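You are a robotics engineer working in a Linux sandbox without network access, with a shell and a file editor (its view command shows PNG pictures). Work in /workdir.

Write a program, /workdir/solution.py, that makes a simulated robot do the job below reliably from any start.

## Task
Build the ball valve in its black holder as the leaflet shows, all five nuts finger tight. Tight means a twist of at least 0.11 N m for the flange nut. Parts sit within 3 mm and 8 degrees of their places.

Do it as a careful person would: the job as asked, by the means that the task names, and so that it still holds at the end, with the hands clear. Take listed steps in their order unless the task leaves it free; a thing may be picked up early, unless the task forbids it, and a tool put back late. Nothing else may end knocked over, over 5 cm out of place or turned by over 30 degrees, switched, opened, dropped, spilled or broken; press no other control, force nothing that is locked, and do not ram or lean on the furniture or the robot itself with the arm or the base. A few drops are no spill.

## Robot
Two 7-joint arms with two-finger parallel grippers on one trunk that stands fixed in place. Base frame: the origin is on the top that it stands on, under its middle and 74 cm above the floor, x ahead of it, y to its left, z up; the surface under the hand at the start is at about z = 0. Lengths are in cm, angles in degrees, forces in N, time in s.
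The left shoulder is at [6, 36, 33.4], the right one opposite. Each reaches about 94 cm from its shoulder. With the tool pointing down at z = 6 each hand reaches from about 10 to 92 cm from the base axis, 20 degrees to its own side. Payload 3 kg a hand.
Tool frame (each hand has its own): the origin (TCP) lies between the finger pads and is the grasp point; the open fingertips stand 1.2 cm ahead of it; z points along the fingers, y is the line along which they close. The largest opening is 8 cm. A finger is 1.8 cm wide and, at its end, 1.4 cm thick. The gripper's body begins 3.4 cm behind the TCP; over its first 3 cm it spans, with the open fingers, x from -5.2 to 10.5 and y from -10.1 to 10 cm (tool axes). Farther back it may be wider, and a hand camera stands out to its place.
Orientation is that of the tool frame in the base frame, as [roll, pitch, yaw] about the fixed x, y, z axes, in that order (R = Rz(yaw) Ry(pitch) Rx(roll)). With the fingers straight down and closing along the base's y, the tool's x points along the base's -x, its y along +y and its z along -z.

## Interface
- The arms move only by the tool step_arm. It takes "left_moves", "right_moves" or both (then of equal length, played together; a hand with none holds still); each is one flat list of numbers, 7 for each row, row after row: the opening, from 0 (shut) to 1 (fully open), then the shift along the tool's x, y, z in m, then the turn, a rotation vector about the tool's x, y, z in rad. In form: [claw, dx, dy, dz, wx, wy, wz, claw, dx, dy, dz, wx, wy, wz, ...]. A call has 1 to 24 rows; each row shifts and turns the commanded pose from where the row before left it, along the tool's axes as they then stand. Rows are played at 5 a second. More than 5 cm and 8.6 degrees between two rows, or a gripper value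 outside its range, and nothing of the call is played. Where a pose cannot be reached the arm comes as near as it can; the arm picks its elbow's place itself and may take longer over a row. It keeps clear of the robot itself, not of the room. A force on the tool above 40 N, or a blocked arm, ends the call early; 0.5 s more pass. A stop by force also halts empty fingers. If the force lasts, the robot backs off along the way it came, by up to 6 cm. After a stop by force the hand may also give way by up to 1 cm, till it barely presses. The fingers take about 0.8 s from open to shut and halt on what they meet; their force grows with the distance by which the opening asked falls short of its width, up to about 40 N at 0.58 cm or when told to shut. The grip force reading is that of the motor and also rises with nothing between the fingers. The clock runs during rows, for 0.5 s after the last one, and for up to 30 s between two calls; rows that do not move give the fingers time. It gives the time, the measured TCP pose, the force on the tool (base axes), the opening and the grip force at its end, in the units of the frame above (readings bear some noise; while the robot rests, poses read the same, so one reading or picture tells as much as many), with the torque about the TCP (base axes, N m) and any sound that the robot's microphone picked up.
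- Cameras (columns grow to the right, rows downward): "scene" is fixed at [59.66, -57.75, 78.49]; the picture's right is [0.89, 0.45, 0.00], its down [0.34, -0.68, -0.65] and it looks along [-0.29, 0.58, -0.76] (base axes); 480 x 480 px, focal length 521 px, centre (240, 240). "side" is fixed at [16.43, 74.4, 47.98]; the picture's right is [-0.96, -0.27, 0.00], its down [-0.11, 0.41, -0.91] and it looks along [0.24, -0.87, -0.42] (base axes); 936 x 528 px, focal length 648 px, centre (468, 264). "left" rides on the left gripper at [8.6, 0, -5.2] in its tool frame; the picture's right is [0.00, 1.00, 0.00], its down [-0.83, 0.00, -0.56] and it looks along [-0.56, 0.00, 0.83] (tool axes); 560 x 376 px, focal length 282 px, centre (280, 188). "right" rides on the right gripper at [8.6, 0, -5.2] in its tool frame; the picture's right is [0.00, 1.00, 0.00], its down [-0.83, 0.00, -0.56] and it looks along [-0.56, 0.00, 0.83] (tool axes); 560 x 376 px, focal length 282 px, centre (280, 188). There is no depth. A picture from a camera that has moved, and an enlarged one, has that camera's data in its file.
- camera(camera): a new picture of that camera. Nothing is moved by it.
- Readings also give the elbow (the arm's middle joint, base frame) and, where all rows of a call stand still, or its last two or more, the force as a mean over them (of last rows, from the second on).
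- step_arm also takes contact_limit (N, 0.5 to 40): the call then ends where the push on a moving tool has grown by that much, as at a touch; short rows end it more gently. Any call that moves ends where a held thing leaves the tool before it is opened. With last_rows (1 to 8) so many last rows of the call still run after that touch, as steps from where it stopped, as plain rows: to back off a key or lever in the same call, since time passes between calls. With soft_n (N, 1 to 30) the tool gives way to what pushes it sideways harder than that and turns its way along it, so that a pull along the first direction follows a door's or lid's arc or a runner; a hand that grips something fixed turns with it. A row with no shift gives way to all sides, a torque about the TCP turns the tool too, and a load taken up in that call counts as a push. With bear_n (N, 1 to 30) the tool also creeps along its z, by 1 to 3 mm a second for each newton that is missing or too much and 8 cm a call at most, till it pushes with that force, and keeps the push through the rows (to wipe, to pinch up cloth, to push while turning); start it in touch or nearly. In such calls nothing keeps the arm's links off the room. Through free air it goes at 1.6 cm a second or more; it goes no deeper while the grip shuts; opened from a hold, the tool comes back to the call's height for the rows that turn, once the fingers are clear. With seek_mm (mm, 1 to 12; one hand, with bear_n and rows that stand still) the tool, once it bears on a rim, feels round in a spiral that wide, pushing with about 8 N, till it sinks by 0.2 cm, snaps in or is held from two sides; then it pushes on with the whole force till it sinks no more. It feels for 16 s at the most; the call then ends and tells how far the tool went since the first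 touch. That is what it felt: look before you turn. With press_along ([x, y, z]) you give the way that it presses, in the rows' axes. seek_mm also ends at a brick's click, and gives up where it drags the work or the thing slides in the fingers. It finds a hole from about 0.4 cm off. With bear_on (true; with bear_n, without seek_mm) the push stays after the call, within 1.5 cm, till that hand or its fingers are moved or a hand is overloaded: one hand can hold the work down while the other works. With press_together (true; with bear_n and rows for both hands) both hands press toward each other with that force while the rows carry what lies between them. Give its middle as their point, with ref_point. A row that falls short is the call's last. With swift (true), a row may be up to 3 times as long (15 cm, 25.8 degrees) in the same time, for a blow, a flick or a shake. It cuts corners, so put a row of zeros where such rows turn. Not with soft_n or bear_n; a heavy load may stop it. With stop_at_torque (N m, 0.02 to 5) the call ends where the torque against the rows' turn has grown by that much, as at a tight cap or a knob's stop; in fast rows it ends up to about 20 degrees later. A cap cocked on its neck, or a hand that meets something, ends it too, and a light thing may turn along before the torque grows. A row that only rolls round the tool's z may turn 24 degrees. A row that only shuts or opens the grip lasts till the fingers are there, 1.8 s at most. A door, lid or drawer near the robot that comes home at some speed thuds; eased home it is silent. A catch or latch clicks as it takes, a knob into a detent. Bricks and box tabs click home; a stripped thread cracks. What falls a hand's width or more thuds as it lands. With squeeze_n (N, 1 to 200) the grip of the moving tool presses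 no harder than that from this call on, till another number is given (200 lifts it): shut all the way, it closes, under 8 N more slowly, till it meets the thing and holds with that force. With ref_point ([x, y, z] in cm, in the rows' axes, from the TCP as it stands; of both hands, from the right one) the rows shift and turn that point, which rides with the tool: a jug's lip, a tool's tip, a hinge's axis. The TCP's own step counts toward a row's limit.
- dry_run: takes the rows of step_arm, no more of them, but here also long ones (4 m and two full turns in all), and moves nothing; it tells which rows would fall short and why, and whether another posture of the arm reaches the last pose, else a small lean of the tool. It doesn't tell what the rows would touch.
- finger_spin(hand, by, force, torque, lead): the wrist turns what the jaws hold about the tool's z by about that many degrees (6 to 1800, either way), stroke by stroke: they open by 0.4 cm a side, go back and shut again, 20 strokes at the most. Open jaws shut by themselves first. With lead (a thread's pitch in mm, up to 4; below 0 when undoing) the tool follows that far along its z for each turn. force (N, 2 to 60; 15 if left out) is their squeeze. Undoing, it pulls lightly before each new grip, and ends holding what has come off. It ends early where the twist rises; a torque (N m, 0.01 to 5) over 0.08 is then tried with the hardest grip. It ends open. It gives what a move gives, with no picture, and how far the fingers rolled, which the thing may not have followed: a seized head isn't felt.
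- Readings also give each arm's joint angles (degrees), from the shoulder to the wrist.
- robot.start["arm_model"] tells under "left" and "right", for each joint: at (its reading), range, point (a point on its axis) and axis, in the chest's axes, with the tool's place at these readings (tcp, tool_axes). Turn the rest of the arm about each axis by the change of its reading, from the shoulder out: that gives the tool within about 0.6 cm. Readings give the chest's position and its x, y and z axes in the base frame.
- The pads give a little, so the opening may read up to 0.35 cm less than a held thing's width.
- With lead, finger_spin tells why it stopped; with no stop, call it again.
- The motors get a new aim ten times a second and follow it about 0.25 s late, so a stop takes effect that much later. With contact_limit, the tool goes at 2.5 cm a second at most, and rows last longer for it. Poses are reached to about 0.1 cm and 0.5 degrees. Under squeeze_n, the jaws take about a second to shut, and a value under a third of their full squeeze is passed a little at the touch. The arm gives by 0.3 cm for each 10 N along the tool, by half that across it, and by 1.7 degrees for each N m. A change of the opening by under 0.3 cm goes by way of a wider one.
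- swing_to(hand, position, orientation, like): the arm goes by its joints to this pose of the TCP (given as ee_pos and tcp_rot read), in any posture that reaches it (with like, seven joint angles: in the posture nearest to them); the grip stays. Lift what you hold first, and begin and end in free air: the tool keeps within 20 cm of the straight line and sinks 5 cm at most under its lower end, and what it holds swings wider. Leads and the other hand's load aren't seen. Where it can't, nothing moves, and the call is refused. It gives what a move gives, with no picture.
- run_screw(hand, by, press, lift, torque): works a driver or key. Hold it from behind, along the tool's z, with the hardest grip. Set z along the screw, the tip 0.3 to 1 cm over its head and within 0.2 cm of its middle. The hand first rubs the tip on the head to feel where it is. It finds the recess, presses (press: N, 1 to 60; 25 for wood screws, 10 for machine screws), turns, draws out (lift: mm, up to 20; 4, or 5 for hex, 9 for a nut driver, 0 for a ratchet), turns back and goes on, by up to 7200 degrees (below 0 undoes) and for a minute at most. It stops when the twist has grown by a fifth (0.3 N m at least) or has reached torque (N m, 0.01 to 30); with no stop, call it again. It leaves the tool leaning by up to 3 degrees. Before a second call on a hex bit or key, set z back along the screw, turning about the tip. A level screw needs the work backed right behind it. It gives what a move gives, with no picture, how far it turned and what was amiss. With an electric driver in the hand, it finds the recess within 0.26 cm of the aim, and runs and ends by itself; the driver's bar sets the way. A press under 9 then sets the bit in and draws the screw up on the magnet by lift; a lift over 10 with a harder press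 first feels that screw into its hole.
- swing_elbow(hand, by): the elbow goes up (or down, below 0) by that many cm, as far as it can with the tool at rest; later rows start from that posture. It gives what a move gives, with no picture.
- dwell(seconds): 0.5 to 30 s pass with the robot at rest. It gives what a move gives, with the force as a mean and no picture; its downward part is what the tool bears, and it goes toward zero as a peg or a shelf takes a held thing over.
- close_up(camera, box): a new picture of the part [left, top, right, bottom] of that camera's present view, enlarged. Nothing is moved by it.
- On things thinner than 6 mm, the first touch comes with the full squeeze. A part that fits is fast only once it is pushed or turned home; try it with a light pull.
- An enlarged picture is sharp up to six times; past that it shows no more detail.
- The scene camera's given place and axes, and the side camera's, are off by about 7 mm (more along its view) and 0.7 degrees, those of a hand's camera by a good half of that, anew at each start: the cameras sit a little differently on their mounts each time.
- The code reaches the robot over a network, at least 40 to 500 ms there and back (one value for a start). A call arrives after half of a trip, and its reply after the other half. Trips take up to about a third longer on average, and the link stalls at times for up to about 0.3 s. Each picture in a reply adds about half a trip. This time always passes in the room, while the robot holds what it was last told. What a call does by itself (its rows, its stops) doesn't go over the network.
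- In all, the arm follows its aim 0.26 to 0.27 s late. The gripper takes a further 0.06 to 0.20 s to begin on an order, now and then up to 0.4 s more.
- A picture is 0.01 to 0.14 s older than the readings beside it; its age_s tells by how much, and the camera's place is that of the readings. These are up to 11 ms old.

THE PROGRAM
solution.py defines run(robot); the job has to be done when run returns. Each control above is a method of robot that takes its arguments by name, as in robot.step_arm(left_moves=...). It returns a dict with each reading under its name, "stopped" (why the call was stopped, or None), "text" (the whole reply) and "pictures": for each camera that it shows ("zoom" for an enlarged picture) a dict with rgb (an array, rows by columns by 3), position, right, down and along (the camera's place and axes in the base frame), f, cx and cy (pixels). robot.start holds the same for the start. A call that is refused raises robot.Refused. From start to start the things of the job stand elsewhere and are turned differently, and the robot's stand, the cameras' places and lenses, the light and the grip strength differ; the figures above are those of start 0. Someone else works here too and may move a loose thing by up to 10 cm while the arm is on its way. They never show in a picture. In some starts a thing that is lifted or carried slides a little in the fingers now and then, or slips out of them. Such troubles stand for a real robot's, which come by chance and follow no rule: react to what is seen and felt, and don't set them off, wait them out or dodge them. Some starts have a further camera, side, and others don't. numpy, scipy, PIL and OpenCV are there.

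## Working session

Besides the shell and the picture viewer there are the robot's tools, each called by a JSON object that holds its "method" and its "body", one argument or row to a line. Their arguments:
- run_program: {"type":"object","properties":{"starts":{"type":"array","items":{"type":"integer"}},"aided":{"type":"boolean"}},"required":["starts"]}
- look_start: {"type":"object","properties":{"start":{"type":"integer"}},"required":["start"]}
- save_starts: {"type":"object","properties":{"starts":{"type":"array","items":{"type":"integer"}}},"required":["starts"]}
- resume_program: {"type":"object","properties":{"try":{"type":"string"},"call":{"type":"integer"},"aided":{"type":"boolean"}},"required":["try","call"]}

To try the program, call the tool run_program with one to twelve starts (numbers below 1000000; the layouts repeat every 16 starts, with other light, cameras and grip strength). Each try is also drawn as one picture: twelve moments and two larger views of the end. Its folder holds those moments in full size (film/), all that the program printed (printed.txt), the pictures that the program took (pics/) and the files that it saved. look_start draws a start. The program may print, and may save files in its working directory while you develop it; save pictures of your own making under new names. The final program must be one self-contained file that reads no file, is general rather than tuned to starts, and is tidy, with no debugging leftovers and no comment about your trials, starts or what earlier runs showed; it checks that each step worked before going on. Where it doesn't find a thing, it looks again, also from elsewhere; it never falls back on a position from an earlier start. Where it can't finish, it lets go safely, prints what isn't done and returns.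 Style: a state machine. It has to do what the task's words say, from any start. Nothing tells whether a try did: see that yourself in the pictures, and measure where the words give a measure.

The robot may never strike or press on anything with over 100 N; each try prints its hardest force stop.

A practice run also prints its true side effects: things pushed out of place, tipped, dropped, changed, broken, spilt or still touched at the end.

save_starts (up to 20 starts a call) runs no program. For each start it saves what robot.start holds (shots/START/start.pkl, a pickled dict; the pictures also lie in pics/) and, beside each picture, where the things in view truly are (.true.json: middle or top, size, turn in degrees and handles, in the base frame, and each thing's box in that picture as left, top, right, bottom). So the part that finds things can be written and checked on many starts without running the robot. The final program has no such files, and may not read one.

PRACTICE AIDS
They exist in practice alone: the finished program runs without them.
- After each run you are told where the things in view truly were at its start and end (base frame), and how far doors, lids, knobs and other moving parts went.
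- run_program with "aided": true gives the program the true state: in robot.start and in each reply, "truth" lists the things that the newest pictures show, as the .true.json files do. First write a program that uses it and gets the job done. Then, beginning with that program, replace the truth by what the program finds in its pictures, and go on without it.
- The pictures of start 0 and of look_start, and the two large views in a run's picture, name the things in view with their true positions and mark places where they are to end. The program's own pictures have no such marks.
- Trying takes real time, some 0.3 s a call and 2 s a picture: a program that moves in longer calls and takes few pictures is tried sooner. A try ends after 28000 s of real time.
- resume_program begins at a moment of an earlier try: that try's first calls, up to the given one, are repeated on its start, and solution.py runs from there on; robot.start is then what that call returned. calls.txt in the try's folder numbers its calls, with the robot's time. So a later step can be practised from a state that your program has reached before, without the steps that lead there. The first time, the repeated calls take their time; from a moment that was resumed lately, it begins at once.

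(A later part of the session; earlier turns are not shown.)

```bash
cd /workdir; ls; ls src dev; wc -l src/*.py
```

```text
dev
pics
runs
shots
solution.py
src
start0
v
dev:
_all.py
cal012.pkl
cal1.py
common0.py
dims.py
e1.py
e2.py
e3.py
exp.py
exp2.py
hooks.py
kit1.py
kit2.py
kit3.py
lib0.py
loc1.py
mk.sh
mont.py
mount0.pkl
mount0b.pkl
tile.py
truths.py
vis.py

src:
a_head.py
b_shapes.py
c_parts.py
d_vision.py
e_finding.py
f_kinematics.py
g_terrain.py
h_arm.py
i_bench.py
   91 src/a_head.py
  205 src/b_shapes.py
  145 src/c_parts.py
  215 src/d_vision.py
   89 src/e_finding.py
   64 src/f_kinematics.py
   55 src/g_terrain.py
  146 src/h_arm.py
  147 src/i_bench.py
 1157 total
```

```bash
cd /workdir; cat src/a_head.py src/b_shapes.py src/c_parts.py
```

```text
"""Assemble the ball valve in its holder with two arms.

Lengths are in cm and angles in degrees.  Poses are 4 x 4 matrices in the base frame.
"""
import itertools
from dataclasses import dataclass, field

import cv2
import numpy as np
from scipy import ndimage
from scipy.spatial.transform import Rotation

# ---------------------------------------------------------------- geometry

X, Y, Z = np.eye(3)


def unit(v):
    v = np.asarray(v, float)
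    return v / np.maximum(np.linalg.norm(v, axis=-1, keepdims=True), 1e-12)


def frame(origin=(0, 0, 0), rotation=None):
    pose = np.eye(4)
    pose[:3, 3] = origin
    if rotation is not None:
        pose[:3, :3] = rotation
    return pose


def shift(x=0.0, y=0.0, z=0.0):
    return frame((x, y, z))


def turn(axis, degrees):
    return frame(rotation=cv2.Rodrigues(unit(axis) * np.radians(degrees))[0])


def inverse(pose):
    return frame(-pose[:3, :3].T @ pose[:3, 3], pose[:3, :3].T)


def apply(pose, points):
    return np.asarray(points, float) @ pose[:3, :3].T + pose[:3, 3]


def rotvec(rotation):
    return Rotation.from_matrix(rotation[:3, :3]).as_rotvec()


def angle_of(rotation):
    return np.degrees(np.arccos(np.clip((np.trace(rotation[:3, :3]) - 1) / 2, -1, 1)))


def angle_between(a, b):
    return np.degrees(np.arccos(np.clip(unit(a) @ unit(b), -1, 1)))


def yaw_of(pose):
    return np.degrees(np.arctan2(pose[1, 0], pose[0, 0]))


def tilt_of(pose):
    return angle_between(pose[:3, 2], Z)


def wrap(degrees, period=360.0):
    return (degrees + period / 2) % period - period / 2


def distance(a, b):
    return float(np.linalg.norm(a[:3, 3] - b[:3, 3]))


def align(a, b):
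    """The shortest turn that takes direction a to direction b."""
    axis = np.cross(a, b)
    if np.linalg.norm(axis) < 1e-9:
        axis = np.cross(a, X if abs(a[0]) < 0.9 else Y)
    return turn(axis, angle_between(a, b))


def nudged(pose, step):
    """The pose shifted by step[:3] and turned about its origin by step[3:] (rad), in base axes."""
    return frame(pose[:3, 3] + step[:3], cv2.Rodrigues(np.array(step[3:], float))[0] @ pose[:3, :3])


def between(a, b, share):
    return nudged(a, share * np.r_[b[:3, 3] - a[:3, 3], rotvec(b[:3, :3] @ a[:3, :3].T)])


# ---------------------------------------------------------------- shapes


class Outline:
    """A convex polygon grown by a radius: a circle, a rounded rectangle or a hexagon."""

    def __init__(self, corners, radius=0.0):
        self.corners = np.array(corners, float).reshape(-1, 2)
        self.radius = radius
        sides = np.roll(self.corners, -1, axis=0) - self.corners
        self.normals = unit(sides[:, ::-1] * [1, -1])

    def depth(self, xy):
        """How far points lie inside; negative outside."""
        if len(self.corners) == 1:
            return self.radius - np.hypot(xy[..., 0] - self.corners[0, 0], xy[..., 1] - self.corners[0, 1])
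        beyond = xy @ self.normals.T - (self.corners * self.normals).sum(1)
        if self.radius == 0:
            return -beyond.max(-1)
        return self.radius - np.linalg.norm(np.maximum(beyond, 0), axis=-1) - np.minimum(beyond.max(-1), 0)

    def sample(self, spacing):
        """Points along the outline and their outward normals."""
        if len(self.corners) == 1:
            angles = np.linspace(0, 2 * np.pi, 4 * max(4, round(1.57 * self.radius / spacing)), endpoint=False)
            normals = np.c_[np.cos(angles), np.sin(angles)]
            return self.corners + self.radius * normals, normals
        points, normals = [], []
        for a, b, n, n_next in zip(self.corners, np.roll(self.corners, -1, axis=0),
                                   self.normals, np.roll(self.normals, -1, axis=0)):
            count = max(2, round(np.linalg.norm(b - a) / spacing))
            for share in (np.arange(count) + 0.5) / count:
                points.append(a + share * (b - a) + self.radius * n)
                normals.append(n)
            count = round(1.57 * self.radius / spacing)
            for share in (np.arange(count) + 0.5) / max(count, 1):
                normals.append(unit(n + share * (n_next - n)))
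                points.append(b + self.radius * normals[-1])
        return np.array(points), np.array(normals)

    def ridges(self, eye):
        """Where the upright edges of its prism stand as seen from the eye, and their normals."""
        if self.radius == 0:
            return self.corners, unit(self.normals + np.roll(self.normals, 1, axis=0))
        sight = self.corners - eye
        bearing = np.arctan2(sight[:, 1], sight[:, 0])
        swept = wrap(bearing - bearing[0], 2 * np.pi)
        outer = np.array([np.argmax(swept), np.argmin(swept)])
        graze = np.arcsin(np.minimum(self.radius / np.linalg.norm(sight[outer], axis=1), 1))
        angles = bearing[outer] + np.array([1, -1]) * (np.pi / 2 + graze)
        normals = np.c_[np.cos(angles), np.sin(angles)]
        return self.corners[outer] + self.radius * normals, normals


def circle(diameter, x=0.0, y=0.0):
    return Outline([x, y], diameter / 2)


def rectangle(length, width, radius=0.0, x=0.0, y=0.0):
    a, b = length / 2 - radius, width / 2 - radius
    return Outline(np.array([[a, -b], [a, b], [-a, b], [-a, -b]]) + [x, y], radius)


def hexagon(flats):
    angles = np.radians(np.arange(6) * 60)
    return Outline(np.c_[np.cos(angles), np.sin(angles)] * flats / np.sqrt(3))


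@dataclass
class Slab:
    """An outline drawn out from z = low to z = high, less its holes.

    edges names those that show in a picture: t(op), b(ottom), s(ides) and h(oles).
    """
    outline: Outline
    low: float
    high: float
    holes: tuple = ()
    edges: str = "tbsh"
    pose: np.ndarray = field(default_factory=lambda: np.eye(4))

    def depth(self, points):
        local = apply(inverse(self.pose), points)
        depth = np.minimum(local[..., 2] - self.low, self.high - local[..., 2])
        depth = np.minimum(depth, self.outline.depth(local[..., :2]))
        for hole in self.holes:
            depth = np.minimum(depth, -hole.depth(local[..., :2]))
        return depth

    def hides(self, points, eye):
        """Which of the points this slab hides from the eye."""
        back = inverse(self.pose)
        start = apply(back, points)
        ray = unit(apply(back, eye) - start)
        slope = np.where(np.abs(ray[:, 2]) < 1e-6, 1e-6, ray[:, 2])
        limits = (np.array([[self.low + 0.02], [self.high - 0.02]]) - start[:, 2]) / slope
        middle = self.outline.corners.mean(0)
        size = np.linalg.norm(self.outline.corners[0] - middle) + self.outline.radius
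        level = np.maximum((ray[:, :2] ** 2).sum(1), 1e-6)
        nearest = ((middle - start[:, :2]) * ray[:, :2]).sum(1) / level
        near = np.maximum(np.maximum(limits.min(0), nearest - size / np.sqrt(level)), 0.03)
        far = np.minimum(limits.max(0), nearest + size / np.sqrt(level))
        hidden = far > near
        steps = near[hidden, None] + (far - near)[hidden, None] * np.linspace(0, 1, 15)
        xy = start[hidden, None, :2] + steps[..., None] * ray[hidden, None, :2]
        inside = self.outline.depth(xy) > 0.015
        for hole in self.holes:
            inside &= hole.depth(xy) < -0.015
        hidden[hidden] = inside.any(1)
        return hidden

    def hull(self, spacing=0.25):
        """Points round its top and its bottom."""
        xy = self.outline.sample(spacing)[0] if self.outline.radius else self.outline.corners
        return apply(self.pose, np.vstack([np.c_[xy, np.full(len(xy), z)] for z in (self.low, self.high)]))

    def rims(self, spacing):
        """Points, tangents, side normals and face normals of the level edges."""
        found = []
        outlines = [(self.outline, 1, "t" in self.edges, "b" in self.edges)]
        outlines += [(hole, -1, "h" in self.edges, "h" in self.edges and "b" in self.edges) for hole in self.holes]
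        for outline, outward, top, bottom in outlines:
            xy, normals = outline.sample(spacing)
            zeros = np.zeros(len(xy))
            for shown, z, face in ((top, self.high, 1), (bottom, self.low, -1)):
                if shown:
                    found.append(np.stack([np.c_[xy, zeros + z], np.c_[-normals[:, 1], normals[:, 0], zeros],
                                           np.c_[outward * normals, zeros], np.outer(zeros + face, Z)]))
        return self._placed(found)

    def uprights(self, eye, spacing):
        """The same for the upright edges, which depend on where the eye is."""
        found = []
        if "s" in self.edges:
            count = max(1, round((self.high - self.low) / spacing))
            heights = self.low + (np.arange(count) + 0.5) / count * (self.high - self.low)
            local_eye = apply(inverse(self.pose), eye)[:2]
            if self.outline.depth(local_eye) < 0:
                for xy, normal in zip(*self.outline.ridges(local_eye)):
                    found.append(np.array([[[*xy, z], Z, [*normal, 0], unit([*(local_eye - xy), 0])]
                                           for z in heights]).transpose(1, 0, 2))
        return self._placed(found)

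    def _placed(self, found):
        edges = np.concatenate(found + [np.zeros((4, 0, 3))], axis=1) @ self.pose[:3, :3].T
        edges[0] += self.pose[:3, 3]
        return edges


class Shape:
    """A rigid body made of slabs."""

    def __init__(self, slabs, spacing=0.15):
        self.slabs = self.solids = slabs
        self.spacing = spacing
        self.rims = np.concatenate([slab.rims(spacing) for slab in slabs], axis=1)

    def depth(self, points):
        return np.max([slab.depth(points) for slab in self.solids], axis=0)

    def hides(self, points, eye):
        return np.any([slab.hides(points, eye) for slab in self.slabs], axis=0)

    def contours(self, eye):
        return [slab.uprights(eye, self.spacing) for slab in self.slabs]

    def edges(self, eye):
        """Points and tangents of the edges that show from the eye, all in the body's frame."""
        points, tangents, sides, faces = np.concatenate([self.rims] + self.contours(eye), axis=1)
        sight = eye - points
        facing = ((sight * sides).sum(1) > 0) | ((sight * faces).sum(1) > 0)
        points, tangents = points[facing], tangents[facing]
        shown = ~self.hides(points, eye)
        return points[shown], tangents[shown]


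class BallShape(Shape):
    """Slabs around a sphere that is bored along x."""

    def __init__(self, slabs, radius, bore):
        super().__init__(slabs)
        self.radius = radius
        self.flat = np.sqrt(radius ** 2 - bore ** 2 / 4)
        self.solids = slabs + [Slab(circle(2 * radius), -1.4, 1.4)]
        for side in (90, -90):
            rim = Slab(circle(2 * radius), 0, self.flat, (circle(bore),), "h", turn(Y, side)).rims(self.spacing)
            rim[2] = rim[0]
            self.rims = np.concatenate([self.rims, rim], axis=1)

    def hides(self, points, eye):
        ray = unit(eye - points)
        nearest = points + ray * np.maximum(-(points * ray).sum(1), 0)[:, None]
        inside = np.linalg.norm(nearest, axis=1) < self.radius - 0.02
        return super().hides(points, eye) | (inside & (np.abs(nearest[:, 0]) < self.flat))

    def contours(self, eye):
        axes = align(Z, unit(eye))[:3, :3]
        rise = min(self.radius / np.linalg.norm(eye), 0.9)
        around = circle(2).sample(self.spacing / self.radius)[1]
        normals = np.c_[around * np.sqrt(1 - rise ** 2), np.full(len(around), rise)] @ axes.T
        tangents = np.c_[-around[:, 1], around[:, 0], np.zeros(len(around))] @ axes.T
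        facing = np.outer(np.where(np.abs(normals[:, 0]) * self.radius < self.flat, 1, -1), eye)
        return super().contours(eye) + [np.stack([self.radius * normals, tangents, facing, facing])]


# ---------------------------------------------------------------- the holder, its trays and the leaflet
# The holder's frame: x along the pipe, y toward the leaflet, z = 0 on the table.

CORNERS = ((1, 1), (-1, -1), (1, -1), (-1, 1))
STUDS = [(3.5 * a, 1.9 * b) for a, b in CORNERS]
FLANGE = rectangle(9, 5.6, 0.95)
ON_SIDE = turn(Y, 90)


def holder_shape(outlines):
    """The holder with the housing; without outlines, only its round marks count as edges."""
    top = "t" if outlines else ""
    cavity = (rectangle(4.75, 4.2),)
    return Shape([
        Slab(rectangle(15.8, 9.8), 0, 1.3, edges=top),
        Slab(rectangle(5.8, 5.2), 1.3, 5.6, cavity, ""),
        Slab(FLANGE, 5.55, 6.25, cavity, top + "h" * outlines),
        Slab(hexagon(3.2), 2.4, 5.9, edges="", pose=shift(z=4) @ ON_SIDE),
        Slab(hexagon(3.2), -5.9, -2.4, edges="", pose=shift(z=4) @ ON_SIDE),
        Slab(circle(1.38), 1.3, 2.1, edges="t"),
        *[Slab(circle(0.97, 6.8 * a, 3.8 * b), 1.3, 1.35, edges="t") for a, b in CORNERS],
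        *[Slab(circle(0.8, *stud), 6.3, 8.55, edges="s") for stud in STUDS],
        *[Slab(circle(0.6, *stud), 8.5, 8.72, edges="t") for stud in STUDS],
    ], 0.3 if outlines else 0.12)


HOLDER, HOLDER_MARKS = holder_shape(True), holder_shape(False)


def tray_shape(x, fittings):
    screws = [Slab(circle(0.7, x + 12.2 * a, 10.7 * b), 0.8, 0.85, edges="t") for a, b in CORNERS]
    return Shape([Slab(rectangle(26, 23, x=x), 0, 0.8, edges="t"), *screws,
                  *[Slab(outline, 0.8, top, holes, "") for outline, top, holes in fittings]], 0.4)


TRAYS = (
    tray_shape(-25.5, [(rectangle(4.2, 4.6, 0.3, -31, -6.5), 4.6, (rectangle(3.4, 3.8, 0, -31, -6.5),)),
                       *[(rectangle(1.7, 4.9, 0.3, x, -6.5), 2.1, ()) for x in (-23, -16.5)],
                       *[(rectangle(0.6, 4, 0, x, 4), 1.7, ()) for x in (-29.6, -24.4)],
                       (circle(1.5, -16.5, 1), 1.6, ()), (circle(1.15, -16.5, 1), 2.15, ()),
                       (circle(1.2, -16.5, 7.5), 1.6, ()), (circle(0.7, -16.5, 7.5), 2.05, ())]),
    tray_shape(25.5, [*[(circle(0.7, 15.9 + 4.8 * k, 1.5), 1.25, ()) for k in range(5)],
                      *[(circle(1.1, x, -6), 1.2, ()) for x in (29, 34.5)],
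                      *[(rectangle(0.6, 1.6, 0, x, 7.75), 1.6, ()) for x in (19, 28.5)]]),
)

# The leaflet's frame lies in the middle of its lower edge.
LEAFLET = Shape([Slab(rectangle(42, 30, y=15), -0.3, 0, edges="t", pose=turn(X, 60))], 1.0)
LEAFLET_STAND = Shape([Slab(rectangle(42, 19.5 - y, y=(19.5 + y) / 2), 0, min(1.9 * y + 1.9, 27), edges="")
                       for y in range(14)], 2.0)

# ---------------------------------------------------------------- the robot's own bodies


def block(x, y, z):
    return Slab(rectangle(x[1] - x[0], y[1] - y[0], 0, np.mean(x), np.mean(y)), *z, edges="")


def finger_blocks(opening):
    return [block((-half, half), sorted((side * opening / 2, side * (opening / 2 + thickness))), z)
            for side in (1, -1)
            for half, thickness, z in ((0.9, 1.2, (-0.6, 1.2)), (1.0, 2.0, (-2.2, -0.6)), (1.1, 2.6, (-3.6, -2.2)))]


HAND_BLOCKS = [
    block((-2.1, 2.1), (-10.1, 10.1), (-6, -3.5)), block((-3.2, 3.2), (-10.1, 10.1), (-11, -6)),
    block((-5.2, -2.8), (-1.6, 1.6), (-8, -4.5)),
    block((2, 8), (-0.8, 0.8), (-9.5, -6.6)), block((7.5, 10.8), (-1.4, 1.4), (-8.2, -4.9)),
    block((-4.6, 4.6), (-4.6, 4.6), (-16, -11)), block((-7.5, 7.5), (-7.5, 7.5), (-30, -15)),
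]
CAMERA = frame((8.63, 0, -5.15), np.array([[0, 1, 0], [-0.8267, 0, -0.5627], [-0.5627, 0, 0.8267]]).T)
TRUNK = Shape([Slab(circle(10), 0, 8), block((-8, 6.5), (-4, 4), (7, 10)), Slab(circle(5), 0, 60)], 2.0)
ARM_FOOT = Shape([Slab(rectangle(24, 19, 7, x=-4), 0, 6), Slab(circle(14), 0, 45)], 2.0)

# ---------------------------------------------------------------- the loose parts


@dataclass(eq=False)
class Kind:
    """One sort of part.  Its frame stands upright, with the origin where the part is best recognised."""
    name: str
    colour: str
    shape: Shape
    twins: list  # turns that leave the part looking the same
    rests: list  # attitudes in which it may be found
    grain: float = 0.07  # how finely its edges are searched for

    @property
    def reach(self):
        return float(np.linalg.norm(self.shape.rims[0], axis=1).max())

    def lowest(self, pose):
        return float(apply(pose, self.shape.rims[0])[:, 2].min())


def spun(attitudes, step, period=360):
    return [turn(Z, yaw) @ attitude for attitude in attitudes for yaw in np.arange(0, period, step)]


def ring(name, colour, diameter, bore, height):
    shape = Shape([Slab(circle(diameter), -height / 2, height / 2, (circle(bore),), "th" + "bs" * (height > 0.5))], 0.1)
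    return Kind(name, colour, shape, spun([UPRIGHT, FLIPPED], 15),
                [UPRIGHT] + spun([turn(Y, 20), turn(Y, 40)], 30) + spun([ON_SIDE] * (height > 0.5), 20, 180))


UPRIGHT, FLIPPED = np.eye(4), turn(X, 180)
STUD_HOLES = [circle(0.93, *stud) for stud in STUDS]

SEAT = Kind("seat", "white",
            Shape([Slab(rectangle(3.8, 3.8, 0.58), -0.31, 0.31, (circle(2.25),), pose=ON_SIDE)]),
            spun([turn(X, roll) for roll in (0, 90, 180, 270)], 180),
            spun([UPRIGHT], 10, 180) + spun([ON_SIDE], 10, 90), 0.1)
BALL = Kind("ball", "steel",
            BallShape([Slab(circle(0.93), -2.39, -1.8, edges="bs"), Slab(circle(1.75), 1.4, 1.83, edges="t"),
                       Slab(circle(1.19), 1.83, 6.54, edges="ts"), Slab(rectangle(0.81, 0.81), 6.54, 7.46, edges="ts"),
                       Slab(circle(0.77), 7.46, 9.15, edges="ts")], 1.81, 1.97),
            spun([UPRIGHT], 180),
            spun([UPRIGHT], 15, 180) + spun([turn(Y, 99) @ turn(Z, roll) for roll in (0, 90)], 7.5), 0.14)
THRUST_WASHER = ring("thrust washer", "black", 2.2, 1.3, 0.27)
GASKET = Kind("gasket", "green",
              Shape([Slab(FLANGE, -0.1, 0.1, (rectangle(4.5, 3.92), *STUD_HOLES), "th")], 0.2),
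              spun([UPRIGHT, FLIPPED], 180), spun([UPRIGHT, turn(Y, 11), turn(Y, -11)], 7.5, 180), 0.15)
BONNET = Kind("bonnet", "brass",
              Shape([Slab(FLANGE, -0.75, 0, STUD_HOLES), Slab(circle(2.8), 0, 2.25, (circle(2.06),), "tsh")], 0.2),
              spun([UPRIGHT], 180), spun([UPRIGHT], 7.5, 180), 0.15)
NUT = Kind("nut", "steel",
           Shape([Slab(circle(1.66), -0.6, -0.5, (circle(0.87),), "tbh"),
                  Slab(hexagon(1.3), -0.5, 0.55, (circle(0.87),), "tsh")], 0.1),
           spun([UPRIGHT], 60),
           spun([UPRIGHT, FLIPPED], 15, 60) + spun([turn(Y, 101) @ turn(Z, 30)], 15)
           + spun([turn(Y, 38) @ turn(Z, roll) for roll in (0, 30)], 30))
PACKING_RING = ring("packing ring", "white", 2.0, 1.27, 0.74)
BUSH = Kind("gland bush", "brass",
            Shape([Slab(circle(1.88), -0.65, -0.15, edges="bs"), Slab(circle(2.73), -0.15, 0.62, (circle(1.25),))], 0.1),
            spun([UPRIGHT], 15), [UPRIGHT, FLIPPED] + spun([turn(Y, 20), turn(Y, 40), ON_SIDE], 30))
HUB = -7.32
LEVER = Kind("lever", "red",
             Shape([Slab(rectangle(7.72, 1.93, 0.25), -0.26, 0.26, edges="tb"),
                    Slab(rectangle(3.2, 1.58, x=-5), -0.18, 0.18, edges="t"),
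                    Slab(circle(2.56, HUB), -0.49, 0.49, (rectangle(0.86, 0.86, x=HUB),))], 0.15),
             [UPRIGHT, FLIPPED], spun([UPRIGHT, turn(X, 28), turn(X, -28)], 7.5), 0.15)
STEEL_WASHER = ring("steel washer", "steel", 2.15, 0.95, 0.2)
KINDS = (SEAT, BALL, THRUST_WASHER, GASKET, BONNET, NUT, PACKING_RING, BUSH, LEVER, STEEL_WASHER)
```

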